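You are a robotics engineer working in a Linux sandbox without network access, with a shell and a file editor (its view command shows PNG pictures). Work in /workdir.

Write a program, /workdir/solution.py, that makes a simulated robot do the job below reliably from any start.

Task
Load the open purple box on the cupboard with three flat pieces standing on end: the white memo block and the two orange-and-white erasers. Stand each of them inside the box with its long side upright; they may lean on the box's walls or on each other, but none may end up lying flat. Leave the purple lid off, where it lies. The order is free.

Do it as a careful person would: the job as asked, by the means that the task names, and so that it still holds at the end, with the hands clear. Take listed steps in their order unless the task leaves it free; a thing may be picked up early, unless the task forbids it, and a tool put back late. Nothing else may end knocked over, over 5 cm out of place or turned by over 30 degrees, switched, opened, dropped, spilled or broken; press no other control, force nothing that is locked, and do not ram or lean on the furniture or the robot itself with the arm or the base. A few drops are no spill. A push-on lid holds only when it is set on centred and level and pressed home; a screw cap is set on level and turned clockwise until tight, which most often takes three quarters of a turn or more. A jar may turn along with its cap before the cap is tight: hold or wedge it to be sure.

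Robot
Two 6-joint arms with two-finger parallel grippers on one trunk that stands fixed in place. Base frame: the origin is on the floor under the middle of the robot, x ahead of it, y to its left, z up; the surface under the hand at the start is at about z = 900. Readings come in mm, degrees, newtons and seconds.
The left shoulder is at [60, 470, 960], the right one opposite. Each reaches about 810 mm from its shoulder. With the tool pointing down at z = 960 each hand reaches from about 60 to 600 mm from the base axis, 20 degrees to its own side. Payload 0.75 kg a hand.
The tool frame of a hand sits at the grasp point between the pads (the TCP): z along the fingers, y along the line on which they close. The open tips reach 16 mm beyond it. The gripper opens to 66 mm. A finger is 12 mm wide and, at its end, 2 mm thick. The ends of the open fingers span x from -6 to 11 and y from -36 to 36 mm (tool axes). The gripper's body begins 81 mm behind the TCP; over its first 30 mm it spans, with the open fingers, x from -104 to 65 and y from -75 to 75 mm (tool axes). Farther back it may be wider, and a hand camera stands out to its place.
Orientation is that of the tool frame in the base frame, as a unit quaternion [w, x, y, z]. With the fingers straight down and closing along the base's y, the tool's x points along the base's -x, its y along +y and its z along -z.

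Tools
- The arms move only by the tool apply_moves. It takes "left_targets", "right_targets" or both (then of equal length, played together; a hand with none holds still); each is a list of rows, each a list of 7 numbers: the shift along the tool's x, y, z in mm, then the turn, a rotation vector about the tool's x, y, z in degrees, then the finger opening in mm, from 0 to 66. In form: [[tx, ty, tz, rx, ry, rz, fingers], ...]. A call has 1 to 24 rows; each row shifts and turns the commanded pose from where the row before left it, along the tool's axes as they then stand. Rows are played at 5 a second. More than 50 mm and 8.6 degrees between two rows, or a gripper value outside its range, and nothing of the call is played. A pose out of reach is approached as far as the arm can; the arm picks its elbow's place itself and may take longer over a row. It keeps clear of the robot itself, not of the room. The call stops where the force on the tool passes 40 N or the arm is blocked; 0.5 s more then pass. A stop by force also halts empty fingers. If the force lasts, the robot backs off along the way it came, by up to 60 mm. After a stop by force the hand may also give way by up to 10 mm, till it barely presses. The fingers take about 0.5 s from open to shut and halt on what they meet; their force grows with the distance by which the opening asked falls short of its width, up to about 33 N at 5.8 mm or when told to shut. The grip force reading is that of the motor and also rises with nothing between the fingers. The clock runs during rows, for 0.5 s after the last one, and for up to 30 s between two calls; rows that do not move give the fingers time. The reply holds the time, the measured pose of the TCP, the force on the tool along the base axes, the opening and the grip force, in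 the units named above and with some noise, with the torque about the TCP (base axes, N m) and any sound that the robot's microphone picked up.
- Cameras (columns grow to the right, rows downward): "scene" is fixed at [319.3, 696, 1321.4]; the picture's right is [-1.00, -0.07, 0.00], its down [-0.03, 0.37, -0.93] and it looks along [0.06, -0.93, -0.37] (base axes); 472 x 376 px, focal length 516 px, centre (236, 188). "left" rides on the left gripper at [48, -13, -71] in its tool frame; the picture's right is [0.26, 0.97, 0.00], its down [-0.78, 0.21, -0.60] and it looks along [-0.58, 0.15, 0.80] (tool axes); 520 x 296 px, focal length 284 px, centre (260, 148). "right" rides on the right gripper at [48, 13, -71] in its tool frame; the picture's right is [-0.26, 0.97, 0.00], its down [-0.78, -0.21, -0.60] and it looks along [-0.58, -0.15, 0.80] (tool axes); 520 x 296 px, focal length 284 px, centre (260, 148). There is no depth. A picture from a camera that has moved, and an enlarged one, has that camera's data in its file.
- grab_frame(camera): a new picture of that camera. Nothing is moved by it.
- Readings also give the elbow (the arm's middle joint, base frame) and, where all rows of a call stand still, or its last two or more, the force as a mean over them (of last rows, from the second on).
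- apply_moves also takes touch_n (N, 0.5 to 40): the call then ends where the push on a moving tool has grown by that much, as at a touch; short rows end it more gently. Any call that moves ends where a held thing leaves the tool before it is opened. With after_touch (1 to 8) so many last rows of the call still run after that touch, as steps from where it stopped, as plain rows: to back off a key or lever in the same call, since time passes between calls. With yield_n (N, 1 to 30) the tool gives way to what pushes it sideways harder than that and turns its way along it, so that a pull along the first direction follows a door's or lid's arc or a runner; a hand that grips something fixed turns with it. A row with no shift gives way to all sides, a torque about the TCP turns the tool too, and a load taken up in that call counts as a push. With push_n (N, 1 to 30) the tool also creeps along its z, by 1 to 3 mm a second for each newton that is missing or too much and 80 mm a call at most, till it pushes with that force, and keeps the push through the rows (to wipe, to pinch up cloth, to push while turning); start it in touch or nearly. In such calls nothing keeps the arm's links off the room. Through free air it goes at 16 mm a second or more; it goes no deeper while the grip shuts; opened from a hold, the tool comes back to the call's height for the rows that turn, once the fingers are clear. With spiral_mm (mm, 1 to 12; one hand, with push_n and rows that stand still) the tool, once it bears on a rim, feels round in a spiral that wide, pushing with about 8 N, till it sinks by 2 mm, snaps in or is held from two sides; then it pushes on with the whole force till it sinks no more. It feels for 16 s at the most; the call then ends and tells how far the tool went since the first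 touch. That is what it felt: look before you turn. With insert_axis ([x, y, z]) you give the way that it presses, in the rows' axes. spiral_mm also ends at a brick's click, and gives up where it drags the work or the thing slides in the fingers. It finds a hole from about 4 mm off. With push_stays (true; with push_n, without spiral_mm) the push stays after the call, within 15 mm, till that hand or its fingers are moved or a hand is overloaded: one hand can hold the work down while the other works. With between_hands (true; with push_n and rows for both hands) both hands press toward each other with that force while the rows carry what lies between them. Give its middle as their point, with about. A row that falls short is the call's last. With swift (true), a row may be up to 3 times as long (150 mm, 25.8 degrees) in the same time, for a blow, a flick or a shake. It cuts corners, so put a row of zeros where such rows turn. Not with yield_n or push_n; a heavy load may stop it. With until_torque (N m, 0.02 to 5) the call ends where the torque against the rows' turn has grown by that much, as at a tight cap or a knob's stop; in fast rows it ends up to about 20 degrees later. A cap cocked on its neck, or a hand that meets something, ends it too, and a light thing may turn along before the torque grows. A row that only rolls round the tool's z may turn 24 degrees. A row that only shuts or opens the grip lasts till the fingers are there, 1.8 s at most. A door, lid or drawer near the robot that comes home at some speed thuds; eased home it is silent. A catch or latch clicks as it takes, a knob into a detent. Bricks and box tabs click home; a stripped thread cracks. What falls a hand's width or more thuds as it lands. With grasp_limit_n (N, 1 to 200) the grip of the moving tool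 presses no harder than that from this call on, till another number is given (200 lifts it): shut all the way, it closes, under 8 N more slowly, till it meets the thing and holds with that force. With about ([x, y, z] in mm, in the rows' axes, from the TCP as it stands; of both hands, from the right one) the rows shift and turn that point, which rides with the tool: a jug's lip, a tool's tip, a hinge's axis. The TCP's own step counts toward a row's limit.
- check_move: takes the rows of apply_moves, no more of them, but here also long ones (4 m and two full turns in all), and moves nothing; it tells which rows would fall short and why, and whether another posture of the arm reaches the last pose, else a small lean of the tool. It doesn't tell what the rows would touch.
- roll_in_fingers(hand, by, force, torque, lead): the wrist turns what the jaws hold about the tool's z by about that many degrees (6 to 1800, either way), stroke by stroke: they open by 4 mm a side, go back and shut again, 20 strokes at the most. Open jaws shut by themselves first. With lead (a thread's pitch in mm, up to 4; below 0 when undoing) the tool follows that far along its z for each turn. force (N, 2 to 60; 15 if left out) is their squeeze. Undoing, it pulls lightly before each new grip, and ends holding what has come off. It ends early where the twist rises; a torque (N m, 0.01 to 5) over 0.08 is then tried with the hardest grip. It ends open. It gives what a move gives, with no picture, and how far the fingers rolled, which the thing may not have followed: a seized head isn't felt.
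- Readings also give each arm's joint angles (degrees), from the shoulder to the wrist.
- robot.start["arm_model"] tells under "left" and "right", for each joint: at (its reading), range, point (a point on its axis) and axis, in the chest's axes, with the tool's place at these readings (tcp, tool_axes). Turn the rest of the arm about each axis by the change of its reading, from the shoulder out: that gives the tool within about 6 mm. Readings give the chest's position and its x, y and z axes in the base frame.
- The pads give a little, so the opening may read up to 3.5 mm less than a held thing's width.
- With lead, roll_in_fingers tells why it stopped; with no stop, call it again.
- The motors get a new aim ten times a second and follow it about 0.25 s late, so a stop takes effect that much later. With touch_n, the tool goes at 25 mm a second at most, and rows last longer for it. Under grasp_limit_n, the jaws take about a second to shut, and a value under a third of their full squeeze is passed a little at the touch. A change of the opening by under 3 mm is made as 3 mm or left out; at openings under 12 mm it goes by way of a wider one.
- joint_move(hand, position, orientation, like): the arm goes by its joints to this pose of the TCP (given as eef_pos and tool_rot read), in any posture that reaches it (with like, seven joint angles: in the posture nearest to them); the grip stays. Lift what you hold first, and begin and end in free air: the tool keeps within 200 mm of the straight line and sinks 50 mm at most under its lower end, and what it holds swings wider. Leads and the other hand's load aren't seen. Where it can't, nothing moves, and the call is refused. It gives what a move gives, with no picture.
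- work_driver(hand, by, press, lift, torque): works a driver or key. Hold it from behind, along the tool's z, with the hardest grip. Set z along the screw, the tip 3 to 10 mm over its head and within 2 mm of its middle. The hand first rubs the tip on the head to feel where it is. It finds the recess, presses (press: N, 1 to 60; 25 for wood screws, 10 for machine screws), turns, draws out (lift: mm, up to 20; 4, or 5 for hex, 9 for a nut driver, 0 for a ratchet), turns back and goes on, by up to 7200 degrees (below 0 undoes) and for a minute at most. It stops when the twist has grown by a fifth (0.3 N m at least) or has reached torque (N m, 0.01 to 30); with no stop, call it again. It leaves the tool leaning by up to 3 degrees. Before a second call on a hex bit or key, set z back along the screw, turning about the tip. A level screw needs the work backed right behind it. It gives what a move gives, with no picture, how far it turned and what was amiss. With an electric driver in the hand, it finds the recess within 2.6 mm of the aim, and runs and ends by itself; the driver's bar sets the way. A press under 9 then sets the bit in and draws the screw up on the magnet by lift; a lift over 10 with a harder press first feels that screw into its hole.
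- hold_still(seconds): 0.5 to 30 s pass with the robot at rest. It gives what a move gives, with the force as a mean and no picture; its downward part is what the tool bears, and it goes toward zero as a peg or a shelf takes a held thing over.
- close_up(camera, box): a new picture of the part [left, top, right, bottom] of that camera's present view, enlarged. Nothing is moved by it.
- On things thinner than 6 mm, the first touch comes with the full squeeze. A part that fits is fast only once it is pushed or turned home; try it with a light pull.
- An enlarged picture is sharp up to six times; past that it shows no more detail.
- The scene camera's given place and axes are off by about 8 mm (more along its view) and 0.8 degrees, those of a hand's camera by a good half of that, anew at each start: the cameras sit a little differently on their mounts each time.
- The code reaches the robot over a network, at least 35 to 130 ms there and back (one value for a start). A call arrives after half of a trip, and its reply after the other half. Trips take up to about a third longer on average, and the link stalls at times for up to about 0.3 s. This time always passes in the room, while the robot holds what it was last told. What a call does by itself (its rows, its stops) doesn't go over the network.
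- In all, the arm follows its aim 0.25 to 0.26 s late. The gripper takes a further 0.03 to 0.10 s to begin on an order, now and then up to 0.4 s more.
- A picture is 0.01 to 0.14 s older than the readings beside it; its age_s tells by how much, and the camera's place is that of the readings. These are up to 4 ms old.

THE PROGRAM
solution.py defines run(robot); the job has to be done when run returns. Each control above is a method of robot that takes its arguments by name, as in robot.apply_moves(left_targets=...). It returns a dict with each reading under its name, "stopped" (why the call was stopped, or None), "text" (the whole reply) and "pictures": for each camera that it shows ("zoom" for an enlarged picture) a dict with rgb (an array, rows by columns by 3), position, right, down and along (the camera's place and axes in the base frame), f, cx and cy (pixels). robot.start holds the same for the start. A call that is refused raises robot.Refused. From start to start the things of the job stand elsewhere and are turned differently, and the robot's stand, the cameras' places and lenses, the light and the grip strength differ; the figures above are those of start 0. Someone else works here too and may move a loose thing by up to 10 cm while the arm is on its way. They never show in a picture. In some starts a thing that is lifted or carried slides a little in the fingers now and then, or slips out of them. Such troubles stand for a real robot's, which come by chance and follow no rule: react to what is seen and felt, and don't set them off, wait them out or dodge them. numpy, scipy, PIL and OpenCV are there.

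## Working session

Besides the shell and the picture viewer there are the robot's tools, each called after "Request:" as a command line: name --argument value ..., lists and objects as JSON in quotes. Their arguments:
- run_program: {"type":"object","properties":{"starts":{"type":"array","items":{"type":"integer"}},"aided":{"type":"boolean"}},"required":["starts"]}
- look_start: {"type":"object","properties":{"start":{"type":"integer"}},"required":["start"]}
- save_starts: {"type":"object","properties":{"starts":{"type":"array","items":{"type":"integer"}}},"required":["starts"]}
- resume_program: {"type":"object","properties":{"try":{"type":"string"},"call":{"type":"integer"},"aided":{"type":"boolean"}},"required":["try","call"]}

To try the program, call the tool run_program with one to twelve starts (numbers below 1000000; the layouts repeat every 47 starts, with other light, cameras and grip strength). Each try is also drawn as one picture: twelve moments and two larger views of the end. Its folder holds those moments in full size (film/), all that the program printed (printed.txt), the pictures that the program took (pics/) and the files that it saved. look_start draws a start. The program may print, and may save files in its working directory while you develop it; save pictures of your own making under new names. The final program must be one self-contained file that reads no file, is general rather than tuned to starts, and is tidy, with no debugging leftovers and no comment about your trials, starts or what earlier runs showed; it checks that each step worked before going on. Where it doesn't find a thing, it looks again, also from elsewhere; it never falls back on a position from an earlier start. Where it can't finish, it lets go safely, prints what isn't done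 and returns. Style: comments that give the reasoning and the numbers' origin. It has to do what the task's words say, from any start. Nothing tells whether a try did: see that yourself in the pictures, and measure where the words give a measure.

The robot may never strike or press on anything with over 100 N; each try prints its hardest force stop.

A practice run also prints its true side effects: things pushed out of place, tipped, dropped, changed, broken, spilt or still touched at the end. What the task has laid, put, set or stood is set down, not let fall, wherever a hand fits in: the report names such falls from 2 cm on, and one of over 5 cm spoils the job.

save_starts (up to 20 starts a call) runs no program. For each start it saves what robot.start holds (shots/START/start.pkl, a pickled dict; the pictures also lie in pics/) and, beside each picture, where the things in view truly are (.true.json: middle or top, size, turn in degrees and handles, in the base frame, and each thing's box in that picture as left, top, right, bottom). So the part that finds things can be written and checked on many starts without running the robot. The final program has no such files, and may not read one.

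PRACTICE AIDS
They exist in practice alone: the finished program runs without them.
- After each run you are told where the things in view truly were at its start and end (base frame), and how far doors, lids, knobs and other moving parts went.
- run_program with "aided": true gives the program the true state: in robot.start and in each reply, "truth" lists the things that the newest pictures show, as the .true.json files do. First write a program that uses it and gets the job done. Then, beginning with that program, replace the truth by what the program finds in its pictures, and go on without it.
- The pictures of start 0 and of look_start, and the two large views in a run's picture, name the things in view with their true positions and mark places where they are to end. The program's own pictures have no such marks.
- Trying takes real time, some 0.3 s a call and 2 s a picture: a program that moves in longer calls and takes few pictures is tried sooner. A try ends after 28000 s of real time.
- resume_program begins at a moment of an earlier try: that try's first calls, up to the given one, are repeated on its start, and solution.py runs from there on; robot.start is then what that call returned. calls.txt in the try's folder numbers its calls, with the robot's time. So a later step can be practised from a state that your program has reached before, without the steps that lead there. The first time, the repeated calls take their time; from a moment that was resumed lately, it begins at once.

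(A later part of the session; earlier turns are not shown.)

```bash
cd /workdir; cat src/g_scout.py
```

```text
# ------------------------------------------------------------------ getting about and looking

# Hand poses over the cupboard as (x, y towards the arm's own side, tilt): the usual ones, and more.
OVERLOOKS = [(450, 210, 55), (450, 60, 55), (420, 60, 30), (420, 210, 30)]
MORE_OVERLOOKS = [(480, 0, 62), (480, 140, 62), (450, 280, 45), (380, 280, 25), (380, 140, 20), (380, 0, 20)]
PIECES = [MEMO, ERASER, ERASER_ON_EDGE]
HIGH = TABLE + 265      # the fingertips pass over the books, which are 235 mm tall


def level_spread(picture, across, height, tilt, yaw):
    """Covariance, in the camera's axes, of a pose known to so many mm and degrees in the room's."""
    axes = both_blocks(picture.camera[:3, :3].T)
    return axes @ np.diag([across, across, height, tilt, tilt, yaw]) ** 2 @ axes.T


def convincing(fit, match, shown):
    return fit is not None and fit.match > match and fit.shown > shown


def best_fit(fits):
    return max(fits, key=lambda fit: fit.match if fit else 0)


# A piece in the fingers: its pose in the tool frame, and the Pick by which it was taken.
Load = namedtuple("Load", "arm piece hold pick")


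class Scout:
    """Moves the hands through free air, and keeps track of where things are."""

    def __init__(self, robot):
        self.arms = [Arm(robot, "left"), Arm(robot, "right")]
        self.survey = Survey(self.arms)
        self.box, self.pieces, self.load = None, [], None

    def things(self, but=None):
        """The box and the pieces that are at rest."""
        held = self.load and self.load.piece
        return [thing for thing in [self.box] + self.pieces if thing not in (None, but, held)]

    def standing(self):
        return [piece for piece in self.pieces if piece.standing]

    def load_of(self, arm):
        return self.load if self.load and self.load.arm is arm else None

    # getting about

    def travel(self, arm, target):
        """Swings to target, by way of higher poses where the direct swing would come too low."""
        if target is None or arm.solve(target) is None:
            raise Trouble(f"a pose is out of the {arm.name} arm's reach")
        load = self.load_of(arm)
        held = load and (load.piece.kind, load.hold)
        lowest = carry(load.hold, load.piece.kind.hull) if load else np.array([[0, 0, 20]])

        def clear(start, end):
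            tools = [arm.tool(joints) for joints in np.linspace(start, end, 16)]
            return (min(carry(tool, lowest)[:, 2].min() for tool in tools) > TABLE + 30
                    and clearance(tools, arm.opening, self.things(), held) > 15)

        def raised(tool, height):
            high = arm.within_reach(shifted(tool, (0, 0, TABLE + height - tool[2, 3])))
            return tool if high is None or tool[2, 3] > TABLE + height - 5 else high

        here = arm.tool()
        for height in (0, 160, 220):
            first, last = raised(here, height), raised(target, height)
            if clear(arm.joints if first is here else arm.solve(first), arm.solve(last)):
                break
        if first is not here:
            arm.move(first, 30)
        (arm.swing if load else arm.jump)(arm.solve(last))
        if last is not target:
            arm.move(target, 30)

    def park(self, arm):
        """Before its own shoulder, high up and out of the other arm's way."""
        self.travel(arm, tool_pose((270, 380 * arm.side, HIGH), -20 * arm.side, 0))

    def bring(self, arm, target):
        """Takes one arm to work, after the other has made room."""
        for other in self.arms:
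            if other is not arm and other.tool()[1, 3] * other.side < 340:
                self.park(other)
        self.travel(arm, target)

    def working(self):
        """The calibrated arms, beginning with the one that is out over the cupboard."""
        return sorted((arm for arm in self.arms if arm.calibrated), key=lambda arm: arm.tool()[1, 3] * arm.side)

    def overlook(self, arm, x, y, tilt):
        """High over the cupboard, with the camera on top of the hand and looking down."""
        self.bring(arm, arm.within_reach(tool_pose((x, y * arm.side, HIGH), 0, tilt, 180)))

    def aimed(self, arm, target, aside, tilt, roll):
        """The nearest pose that shows target between the fingertips, the hand pointing aside from
        the line from the shoulder; None if it is out of reach."""
        frame = tool_pose((0, 0, 0), bearing(target - arm.shoulder) + aside, tilt, roll)
        camera = frame @ arm.mount
        beyond = max(thing.pose[1, 3] for thing in self.things()) + 200       # where the books may be
        for distance in range(210, 520, 15):
            tool = shifted(frame, target - carry(camera, np.array([0, -.1, 1]) * distance))
            body = carry(tool, BODY)
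            if (tool[2, 3] > TABLE + 125 and arm.solve(tool, 20) is not None and clearance([tool], WIDE, self.things()) > 20
                    and (body[body[:, 1] > beyond, 2] > HIGH).all()):
                return tool
        return None

    # looking

    def view(self, arm, subject=None, whole=None, around=None):
        """A picture in which what is known to be in front of the subject is marked as hiding it."""
        picture, load = arm.picture(whole, around), self.load_of(arm)
        arm.hide_fingers(picture)
        if load and load.piece is subject:
            return picture
        if load:
            picture.hide(carry(inverse(arm.mount) @ load.hold, load.piece.kind.hull), 5)
        eye = inverse(picture.camera)
        for thing in self.things(subject) if arm.calibrated and subject else []:
            corners = carry(eye @ thing.pose, thing.kind.hull)
            nearer = np.linalg.norm((eye @ thing.pose)[:3, 3]) < np.linalg.norm((eye @ subject.pose)[:3, 3])
            if corners[:, 2].min() < 10:
                continue
            if thing is self.box and (nearer or subject.standing):
                picture.hide(corners, window=corners[thing.kind.hull[:, 2] > 0])
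            elif thing.standing and (nearer or subject is self.box):
                picture.hide(corners, 5)
        return picture

    def enlarged(self, arm, subject, whole, seen):
        return self.view(arm, subject, whole, whole.project(carry(seen, subject.kind.hull)))

    def measure(self, arm, whole, thing, guess, shown):
        """Fits a thing that rests on the cupboard near guess, in the whole view and then in an
        enlarged one, and takes it in.  At least the share shown of its outline must be in view."""
        height, tilt = (3, 1.5) if arm.calibrated else (15, 4)
        kind, spread = thing.kind, level_spread(whole, 20, height, tilt, 10)
        rough = fit_thing(whole, kind, inverse(whole.camera) @ guess, spread, 8)
        if not convincing(rough, .4, shown):
            return False
        close = self.enlarged(arm, thing, whole, rough.seen)
        # The box is 2 mm from square, which only an enlarged picture of most of it can tell.
        fit = best_fit(fit_thing(close, kind, rough.seen @ pose(rot_z(quarter)), spread, 3)
                       for quarter in ((0, 90) if kind is BOX and rough.shown > .6 else (0,)))
        if not convincing(fit, .65 if arm.calibrated else .8, shown):
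            return False
        place, before = close.camera @ fit.seen, thing.pose
        rise, slant = place[2, 3] - TABLE - kind.size[2] / 2, np.arccos(min(1, place[2, 2])) / DEG
        # Seen from above, the lid has the box's outline, but it lies 50 mm lower.
        if abs(rise) < (7 if arm.calibrated else 25) and slant < (6 if arm.calibrated else 10) and (kind is BOX or not self.in_box(place)):
            self.survey.add(arm, close, thing, fit)
        elif kind is not BOX and fit.match > .8 and -3 < rise < 25 and slant < 25:
            thing.pose, thing.spot = place, None          # it rests on something flat
        else:
            return False
        if thing is self.box:
            skew = bearing(thing.pose[:, 0]) - bearing(before[:, 0])
            change = thing.pose @ pose(rot_z(wrapped(skew, 90) - skew)) @ inverse(before)
            for piece in self.standing():
                piece.pose = change @ piece.pose
        return True

    def in_box(self, place):
        return np.abs((inverse(self.box.pose) @ place)[:2, 3]).max() < BOX.size[0] / 2

    def look(self, arm, thing, shown=.45):
        """Looks for a thing where it was, and else as far round there as someone may have moved it."""
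        whole, place = self.view(arm, thing), thing.pose[:2, 3]
        if arm.calibrated and self.measure(arm, whole, thing, thing.pose, shown):
            return True
        guesses = search(whole, thing.kind, place - 130, place + 130)
        if not arm.calibrated and thing is not self.box:
            # Such an arm sees all things out of place, and could take one eraser for the other.
            guesses = [guess for guess in guesses if np.linalg.norm(guess[:2, 3] - place) < 35]
        return any(not self.known(thing.kind, guess, but=thing) and self.measure(arm, whole, thing, guess, max(shown, .45))
                   for guess in guesses)

    def find_box(self, arm):
        """Looks from high up for the box, which someone may have moved."""
        for view in OVERLOOKS + MORE_OVERLOOKS:
            self.overlook(arm, *view)
            if self.look(arm, self.box):
                return
        raise Trouble("the box is no longer to be seen")

    def known(self, kind, place, but=None):
        """Whether another thing of this name is known to be there."""
        return any(thing.kind.name == kind.name and np.linalg.norm((thing.pose - place)[:2, 3]) < 20
                   for thing in self.things(but))

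    def missing(self, kind):
        count = sum(thing.kind.name == kind.name for thing in [self.box] + self.pieces if thing)
        return count < (2 if kind.name == ERASER.name else 1)

    def discover(self, arm, kinds):
        """Takes in the things of these kinds that the camera shows and that are still missing."""
        picture = self.view(arm)
        for kind in filter(self.missing, kinds):
            for guess in search(picture, kind, *AREA):
                thing = Thing(kind, guess)
                if self.missing(kind) and not self.known(kind, guess) and self.measure(arm, picture, thing, guess, .7):
                    if kind is BOX:
                        self.box = thing
                    else:
                        self.pieces.append(thing)

    def sweep(self, arms, kinds, rounds=(OVERLOOKS, MORE_OVERLOOKS)):
        """Looks over the cupboard, from more and more places, until none of kinds is missing."""
        for views, arm in itertools.product(rounds, arms):
            for view in views:
                if any(map(self.missing, kinds)):
                    self.overlook(arm, *view)
                    self.discover(arm, kinds)
        return not any(map(self.missing, kinds))

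    def chart(self):
        pictures = []
        for arm, view in itertools.product(self.working(), OVERLOOKS):
            self.overlook(arm, *view)
            picture = self.view(arm)
            for thing in self.things():
                picture.hide(carry(inverse(picture.camera) @ thing.pose, thing.kind.hull), 3)
            pictures.append(picture)
        return Chart(pictures)

    # calibrating

    def find_mount(self, arm):
        """The fingertips must show against something bright, so one picture is not trusted alone.
        If no two agree, the mount stays as the robot reports it."""
        mounts = []
        for view in ((400, 90, 35), (400, 10, 30), (450, 150, 25), (360, 50, 35), (480, 60, 30)):
            self.overlook(arm, *view)
            mount = fit_mount(arm.picture(), arm.reported_mount, arm.width)
            if mount is not None and any(np.abs(difference(mount, other)).max() < .7 for other in mounts):
                arm.mount = mount
                return
            mounts += [] if mount is None else [mount]

    def calibrate(self, arm):
        """Looks from postures (aside, tilt, roll) like those of the work to come: at the box, which
        is large and like nothing else, or at a piece if the arm gets much nearer to that."""
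        good = 0
        for posture in [(20, 50, 180), (-25, 55, 180), (-45, 35, 180), (45, 35, 180), (0, 5, 0), (45, 10, 0),
                        (-45, 10, 0), (15, 65, 180), (-20, 20, 0), (25, 25, 0), (-12, 40, 180), (0, 60, 180)]:
            views = [(self.aimed(arm, thing.pose[:3, 3], *posture), thing) for thing in self.things()]
            views = [(np.linalg.norm((tool - thing.pose)[:3, 3]) - (thing is self.box) * (120 if good else 400), tool, thing)
                     for tool, thing in views if tool is not None]
            if views and good < 7:
                _, tool, thing = min(views, key=lambda view: view[0])
                self.bring(arm, tool)
                good += self.look(arm, thing)
        arm.calibrated = good >= 3

    def get_bearings(self):
        """Finds the box and calibrates the arms, first the one that is nearer to it."""
        for arm in self.arms:
            # Straight up first: the hand may start among tall things.
            here = arm.tool()
            arm.move(arm.within_reach(shifted(here, (min(0, 290 - here[0, 3]), 0, max(0, HIGH - here[2, 3])))), 30)
        for arm in self.arms:
            self.park(arm)
        for arm in self.arms:
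            self.find_mount(arm)
        if not self.sweep(self.arms[::-1], [BOX]):
            raise Trouble("the box is nowhere to be seen")
        for arm in sorted(self.arms, key=lambda arm: np.linalg.norm(self.box.pose[:3, 3] - arm.shoulder)):
            self.calibrate(arm)
            self.sweep([arm] * arm.calibrated, PIECES, [OVERLOOKS])
        if not self.working():
            raise Trouble("the cameras do not make out the box")
```

```bash
cd /workdir; cat src/h_job.py
```

```text
# ----------------------------------------------------------------------------------- handling

GRIP = 28       # N; firm, since the pieces are pinched far from their middle
PINCH = np.array([4, 0, 12])      # the middle of the pinched patch, in the tool frame


class Job(Scout):

    def look_again(self, arm, piece):
        """From close by; a piece that is gone from there is forgotten, so that it is searched for."""
        before = piece.pose
        if not self.look(arm, piece, shown=.3):
            self.pieces.remove(piece)
            raise Trouble(f"the {piece.kind.name} is no longer where it was")
        if np.linalg.norm((piece.pose - before)[:2, 3]) > 15:
            raise Trouble(f"the {piece.kind.name} is not quite where it was")

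    def is_held(self):
        return abs(self.load.arm.width - self.load.piece.kind.size[1]) < 4

    def check_hold(self):
        """Feels that the piece is still there, and measures how it sits in the fingers.
        Returns whether the picture showed that clearly."""
        arm, piece, hold, _ = self.load
        kind = piece.kind
        if not self.is_held():
            raise Trouble(f"the {kind.name} is not in the fingers")
        # Between the pads it can slide along x and z, and turn about y.
        axes = both_blocks(arm.mount[:3, :3].T)
        spread = axes @ np.diag([4, 1, 4, 1, 6, 1]) ** 2 @ axes.T
        whole = self.view(arm, piece)
        close = self.enlarged(arm, piece, whole, inverse(arm.mount) @ hold)
        # A large slide is the less likely reading of a picture, so it has to fit all the better.
        for angle, slack, match in [(0, 4, .75), (0, 10, .85), (12, 6, .85), (-12, 6, .85), (25, 6, .9), (-25, 6, .9)]:
            guess = inverse(arm.mount) @ pose(rot_y(angle), PINCH - rot_y(angle) @ PINCH) @ hold
            rough = fit_thing(whole, kind, guess, spread, slack)
            fit = rough and fit_thing(close, kind, rough.seen, spread, 2)
            if convincing(fit, match, .4) and np.abs(difference(fit.seen, guess)).max() < 3 * slack:
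                self.load = self.load._replace(hold=arm.mount @ fit.seen)
                return True
        return False

    def pick(self, piece, plan):
        """Takes the piece up, aiming afresh from each picture on the way to it."""
        arm, kind = plan.arm, piece.kind

        def aimed_afresh():
            fresh = plan_pick(arm, kind, piece.pose, plan.end, plan.tilt, self.things(piece), margin=0)
            if fresh is None:
                raise Trouble(f"the {kind.name} can't be taken as planned")
            return fresh

        arm.failed.append(plan.grasp)
        self.bring(arm, plan.look)
        arm.grip(open_for(kind))
        self.look_again(arm, piece)
        plan = aimed_afresh()
        arm.move(plan.over, 8)
        arm.settle(plan.over, 3, 6)
        self.look_again(arm, piece)
        plan = aimed_afresh()
        arm.move(plan.grasp, 6, free=False)
        for _ in range(2):
            if not arm.settle(plan.grasp, 2, 1.5):
                raise Trouble(f"the fingers do not get round the {kind.name}")
            self.look_again(arm, piece)
            plan = aimed_afresh()
            if np.linalg.norm((arm.tool() - plan.grasp)[:3, 3]) < 3:
                break
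        arm.grip(0, grasp_limit_n=GRIP)
        self.load, piece.spot = Load(arm, piece, inverse(arm.tool()) @ piece.pose, plan), None
        self.check_hold()
        arm.failed.pop()
        arm.move(plan.over, 8)
        arm.move(plan.lifted, 20)
        self.check_hold()

    def lower(self, start, down):
        """From start until the piece rests, which should be at down.  Returns False, with the hand
        back at start, if it is stopped well short of that."""
        arm, way = self.load.arm, difference(start, down)
        # In stages, so that the hand presses but little on anything that is in its way.
        for height in np.linspace(way[2], 10, int(way[2] / 25) + 2)[1:]:
            halt = nudged(down, way * height / way[2])
            arm.move(halt, 6, free=False)
            if height > 10 and arm.tool()[2, 3] > halt[2, 3] + 10:
                break
        else:
            arm.settle(halt, 2, 8)
            for depth in (2, 5, 8):
                before = arm.tool()[2, 3]
                arm.move(shifted(down, (0, 0, -depth)), 3, free=False)
                gap = arm.tool()[2, 3] - down[2, 3]
                if gap < 1 or abs(before - arm.tool()[2, 3]) < 1:
                    break
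            # A piece that has slid in the fingers touches early.  The arm yields by 1 mm a newton,
            # and would spring down by as much when it lets go.
            if gap < 16:
                if gap + depth > 6:
                    arm.move(shifted(down, (0, 0, gap - 3)), 3, free=False)
                return True
        arm.move(start, 8)
        return False

    def let_go(self, opening):
        arm, piece, hold, _ = self.load
        piece.pose, self.load = arm.tool() @ hold, None
        arm.grip(opening)

    def lay(self, plan):
        """Lays the held piece flat on the cupboard, going the way of a Pick backwards."""
        arm, piece = self.load[:2]
        self.travel(arm, plan.lifted)
        self.check_hold()
        sag = max(0, TABLE - carry(plan.grasp @ self.load.hold, piece.kind.hull)[:, 2].min())
        over, down = (arm.within_reach(shifted(tool, (0, 0, sag)), 4) for tool in (plan.over, plan.grasp))
        arm.move(over)
        if not self.lower(over, down):
            raise Trouble(f"something is under the {piece.kind.name}")
        self.let_go(open_for(piece.kind))
        arm.move(over, 8)
        self.rise(arm)
        self.look_after(arm, piece, plan.look)

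    def look_after(self, arm, piece, tool):
        """Sees where a piece has got to; if it is not there, it is forgotten and searched for."""
        arm.grip(WIDE)
        self.travel(arm, arm.within_reach(tool))
        piece.pose = lying(piece.kind, *piece.pose[:2, 3], bearing(piece.pose[:, 0]))
        if not self.look(arm, piece):
            self.pieces.remove(piece)

    def draw(self, piece, plan):
        """Slides a piece along the cupboard with the fingertips."""
        arm, before = plan.arm, piece.pose
        arm.failed.append(plan.behind)        # there again, it would mean that the piece has not moved
        self.bring(arm, plan.look)
        arm.grip(plan.opening)
        self.look_again(arm, piece)
        shift = (piece.pose - before)[:3, 3]
        for tool, height in ((plan.over, 4), (plan.behind, 1.5)):
            arm.move(shifted(tool, shift), 8, free=False)
            if not arm.settle(shifted(tool, shift), 2, height):
                raise Trouble(f"the fingers do not get behind the {piece.kind.name}")
        piece.pose, piece.spot = shifted(plan.place, shift), None
        for tool in between(plan.behind, plan.finish, 20, 90):
            arm.move(shifted(tool, shift), 5)
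        arm.move(shifted(arm.tool(), (plan.clear - plan.finish)[:3, 3]), 8)
        self.look_after(arm, piece, shifted(plan.look, (plan.place - before)[:3, 3]))

    def vantage(self, arm, ready):
        """A pose near ready from which the camera sees the box past the fingers and their load."""
        picture, axes = self.view(arm), rot_z(bearing(ready[:, 2]))

        def worth(tool):
            shown = picture.shows(carry(inverse(tool @ arm.mount) @ self.box.pose, BOX.hull))
            return min(shown, .7) - np.linalg.norm((tool - ready)[:3, 3]) / 400

        tools = (arm.within_reach(shifted(ready, axes @ shift)) for shift in itertools.product((0, -30, -60), (0, -50, 50), (0, 40)))
        return max((tool for tool in tools if tool is not None), key=worth)

    def aim_into_box(self):
        """Brings the held piece over the box, until neither has shifted since the way in was planned."""
        arm, piece, _, pick = self.load
        kind = piece.kind

        def updated(plan, before):
            """The plan for the same place in the box as it is now seen, or None if that won't do."""
            shift = (self.box.pose - before)[:3, 3]
            if np.linalg.norm(shift) > 10 or abs(wrapped(bearing(self.box.pose[:, 0]) - bearing(before[:, 0]), 90)) > 4:
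                return None
            stand = plan.stand._replace(place=shifted(plan.stand.place, shift))
            return plan_put(arm, kind, self.load.hold, stand, self.things(), margin=0)

        for _ in range(5):
            plan = best_put(arm, kind, self.load.hold, stands(kind, pick.end, self.box, self.standing()), self.things())
            if plan is None:
                break
            self.travel(arm, self.vantage(arm, plan.ready))
            before, measured = self.box.pose, self.check_hold()
            if not self.look(arm, self.box, shown=.3):
                self.find_box(arm)
            plan = updated(plan, before)
            if plan is None:
                continue
            self.travel(arm, plan.ready)
            arm.move(plan.entry)
            before, measured = self.box.pose, self.check_hold() or measured
            # Here the hand may hide the box's outline; its colour still tells whether it is there.
            if not self.look(arm, self.box, shown=.25):
                picture = self.view(arm, self.box)
                measured &= not picture.lacks("purple", carry(inverse(picture.camera) @ before, BOX.hull))
            fresh = updated(plan, before)
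            if fresh and measured:
                return fresh
            arm.failed.append(plan.down)
            arm.move(plan.ready)
        raise Trouble(f"there is no way into the box with the {kind.name} as it is held")

    def put(self):
        """Stands the held piece in the box."""
        arm, piece = self.load[:2]
        for _ in range(3):
            plan = self.aim_into_box()
            arm.failed.append(plan.down)
            arm.move(plan.entry, 8)
            arm.settle(plan.entry, 3, 6)
            if self.lower(plan.entry, plan.down):
                break
            arm.move(plan.ready)
        else:
            raise Trouble(f"the {piece.kind.name} does not go down into the box")
        arm.failed.pop()
        self.let_go(release_for(piece.kind))
        piece.pose, piece.standing = self.on_foot(piece), True
        early = (0, 0, max(0, arm.tool()[2, 3] - plan.down[2, 3]))
        arm.move(arm.within_reach(shifted(plan.off, early), 4), 4)
        arm.move(plan.entry, 10)
        arm.move(plan.ready, 20)
        arm.grip(WIDE)
        self.look(arm, self.box, shown=.25)
        if not self.seen_standing(arm, piece):
            self.inspect([piece])

    def on_foot(self, piece):
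        """Where a piece that is let go nearly upright comes to stand on the box's floor."""
        up = piece.pose[:3, 0] * np.sign(piece.pose[2, 0])
        foot = piece.pose[:3, 3] - up * piece.kind.size[0] / 2
        height = self.box.pose[2, 3] - BOX.size[2] / 2 + BOX_FLOOR + piece.kind.size[0] / 2
        return pose(turn(np.cross(up, (0, 0, 1)) / DEG) @ piece.pose[:3, :3], (*foot[:2], height))

    def seen_standing(self, arm, piece):
        """Whether the picture shows the piece upright in the box, near where it was left."""
        kind, whole = piece.kind, self.view(arm, piece)
        guess = inverse(whole.camera) @ piece.pose
        if whole.shows(carry(guess, kind.hull)) < .25:
            return False
        close = self.view(arm, piece, whole, whole.project(carry(guess, cuboid(kind.size + 16))))
        for lean, slack in ((1.5, 5), (1.5, 10), (8, 7)):       # it may also have tipped against something
            spread = level_spread(whole, 5, 2, lean, 8)
            rough = fit_thing(whole, kind, guess, spread, slack)
            fit = rough and fit_thing(close, kind, rough.seen, spread, 2)
            if convincing(fit, .6, .25):
                place = close.camera @ fit.seen
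                if abs(place[2, 0]) > np.cos(25 * DEG) and np.linalg.norm((place - piece.pose)[:3, 3]) < 15:
                    piece.pose = place if fit.shown > .5 else piece.pose
                    return True
        return False

    def inspect(self, pieces):
        """Looks into the box from several sides until each of pieces has been seen standing.
        One that isn't is looked for elsewhere; returns those that are nowhere to be seen."""
        unseen = list(pieces)
        for arm, posture in itertools.product(self.working(), [(0, 35, 180), (45, 35, 180), (-45, 35, 180), (0, 50, 180),
                                                               (25, 20, 180), (-25, 20, 180)]):
            tool = self.aimed(arm, self.box.pose[:3, 3], *posture)
            if tool is not None and unseen:
                self.bring(arm, tool)
                if self.look(arm, self.box, shown=.25):
                    unseen = [piece for piece in unseen if not self.seen_standing(arm, piece)]
        if unseen:
            self.pieces = [piece for piece in self.pieces if piece not in unseen]
            self.sweep(self.working(), PIECES, [OVERLOOKS])
            # What is not found lying anywhere is most likely hidden behind another piece.
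            for piece in list(unseen):
                if self.missing(piece.kind):
                    self.pieces.append(piece)
                else:
                    unseen.remove(piece)
        return unseen

    def rise(self, arm):
        """Straight up, as far as the arm can, till the hand is clear of everything low."""
        here = arm.tool()
        high = arm.within_reach(shifted(here, (0, 0, TABLE + 160 - here[2, 3])), 12)
        if high is not None and here[2, 3] < TABLE + 150:
            arm.move(high, 15)

    def recover(self):
        """After a trouble: what is still held goes back to where it lay, and the hands go up."""
        if self.load:
            arm, piece = self.load[:2]
            arm.rest()
            if self.is_held():
                self.rise(arm)
                self.lay(self.load.pick)
            else:
                self.pieces.remove(piece)
                self.load = None
                if arm.tool()[2, 3] < TABLE + 40:       # it may be pinched askew
                    arm.grip(max(open_for(piece.kind), min(WIDE, arm.width + 8)))
        for arm in self.arms:
            self.rise(arm)
            if arm.opening < WIDE:
                arm.grip(WIDE)

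    def advance(self, waiting):
        """Takes one piece a step further: into the box if an arm can do that with one grasp."""
        chart = None
        # The erasers go first, to the far side, where the memo block before them fences them in.
        for group in ([piece for piece in waiting if piece.kind is not MEMO], [piece for piece in waiting if piece.kind is MEMO]):
            options = [Options(self.working(), piece, self.box, self.things(piece)) for piece in group]
            direct = [(each.direct(each.piece.pose), each.piece) for each in options]
            direct = [entry for entry in direct if entry[0]]
            if direct:
                plan, piece = min(direct, key=lambda entry: entry[0].cost)
                self.pick(piece, plan)
                return self.put()
            for each in options:
                chart = chart or self.chart()
                chart.clear_under(each.piece)
                relay = each.relay(chart)
                if relay:
                    self.pick(each.piece, relay[0])
                    return self.lay(relay[1])
                plan = each.draw(chart)
                if plan:
                    return self.draw(each.piece, plan)
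        self.pieces = self.standing()       # perhaps they are not quite as they were seen
        raise Trouble(f"neither arm can get at the {waiting[0].kind.name}")

    def step(self):
        """Does the next thing that is needed.  At the end returns what there is to report."""
        if not self.working():
            self.get_bearings()
        complete = self.sweep(self.working(), PIECES)
        waiting = [piece for piece in self.pieces if not piece.standing]
        if waiting:
            return self.advance(waiting)
        if not complete:
            raise Trouble("a piece is nowhere to be seen")
        unseen = self.inspect(self.pieces)
        if len(self.standing()) < 3:
            return None
        return "All three pieces were stood in the box." + "".join(
            f" The last look did not show one {piece.kind.name}." for piece in unseen)

    def do(self):
        report, troubles, upset = None, [], False
        for _ in range(40):
            try:
                if upset:
                    self.recover()
                    upset = False
                # Give up once the same thing has gone wrong four times, or too much has.
                if report or len(troubles) > 10 or any(troubles.count(each) > 3 for each in troubles):
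                    for arm in self.arms:
                        self.park(arm)
                    break
                report = self.step()
            except Trouble as trouble:
                print(f"Trouble: {trouble}.")
                troubles.append(str(trouble))
                upset = True
        left = [MEMO.name, ERASER.name, ERASER.name]
        for piece in self.standing():
            left.remove(piece.kind.name)
        print(report or f"Not done: not standing in the box: {', '.join(left)}.")


def run(robot):
    Job(robot).do()
```

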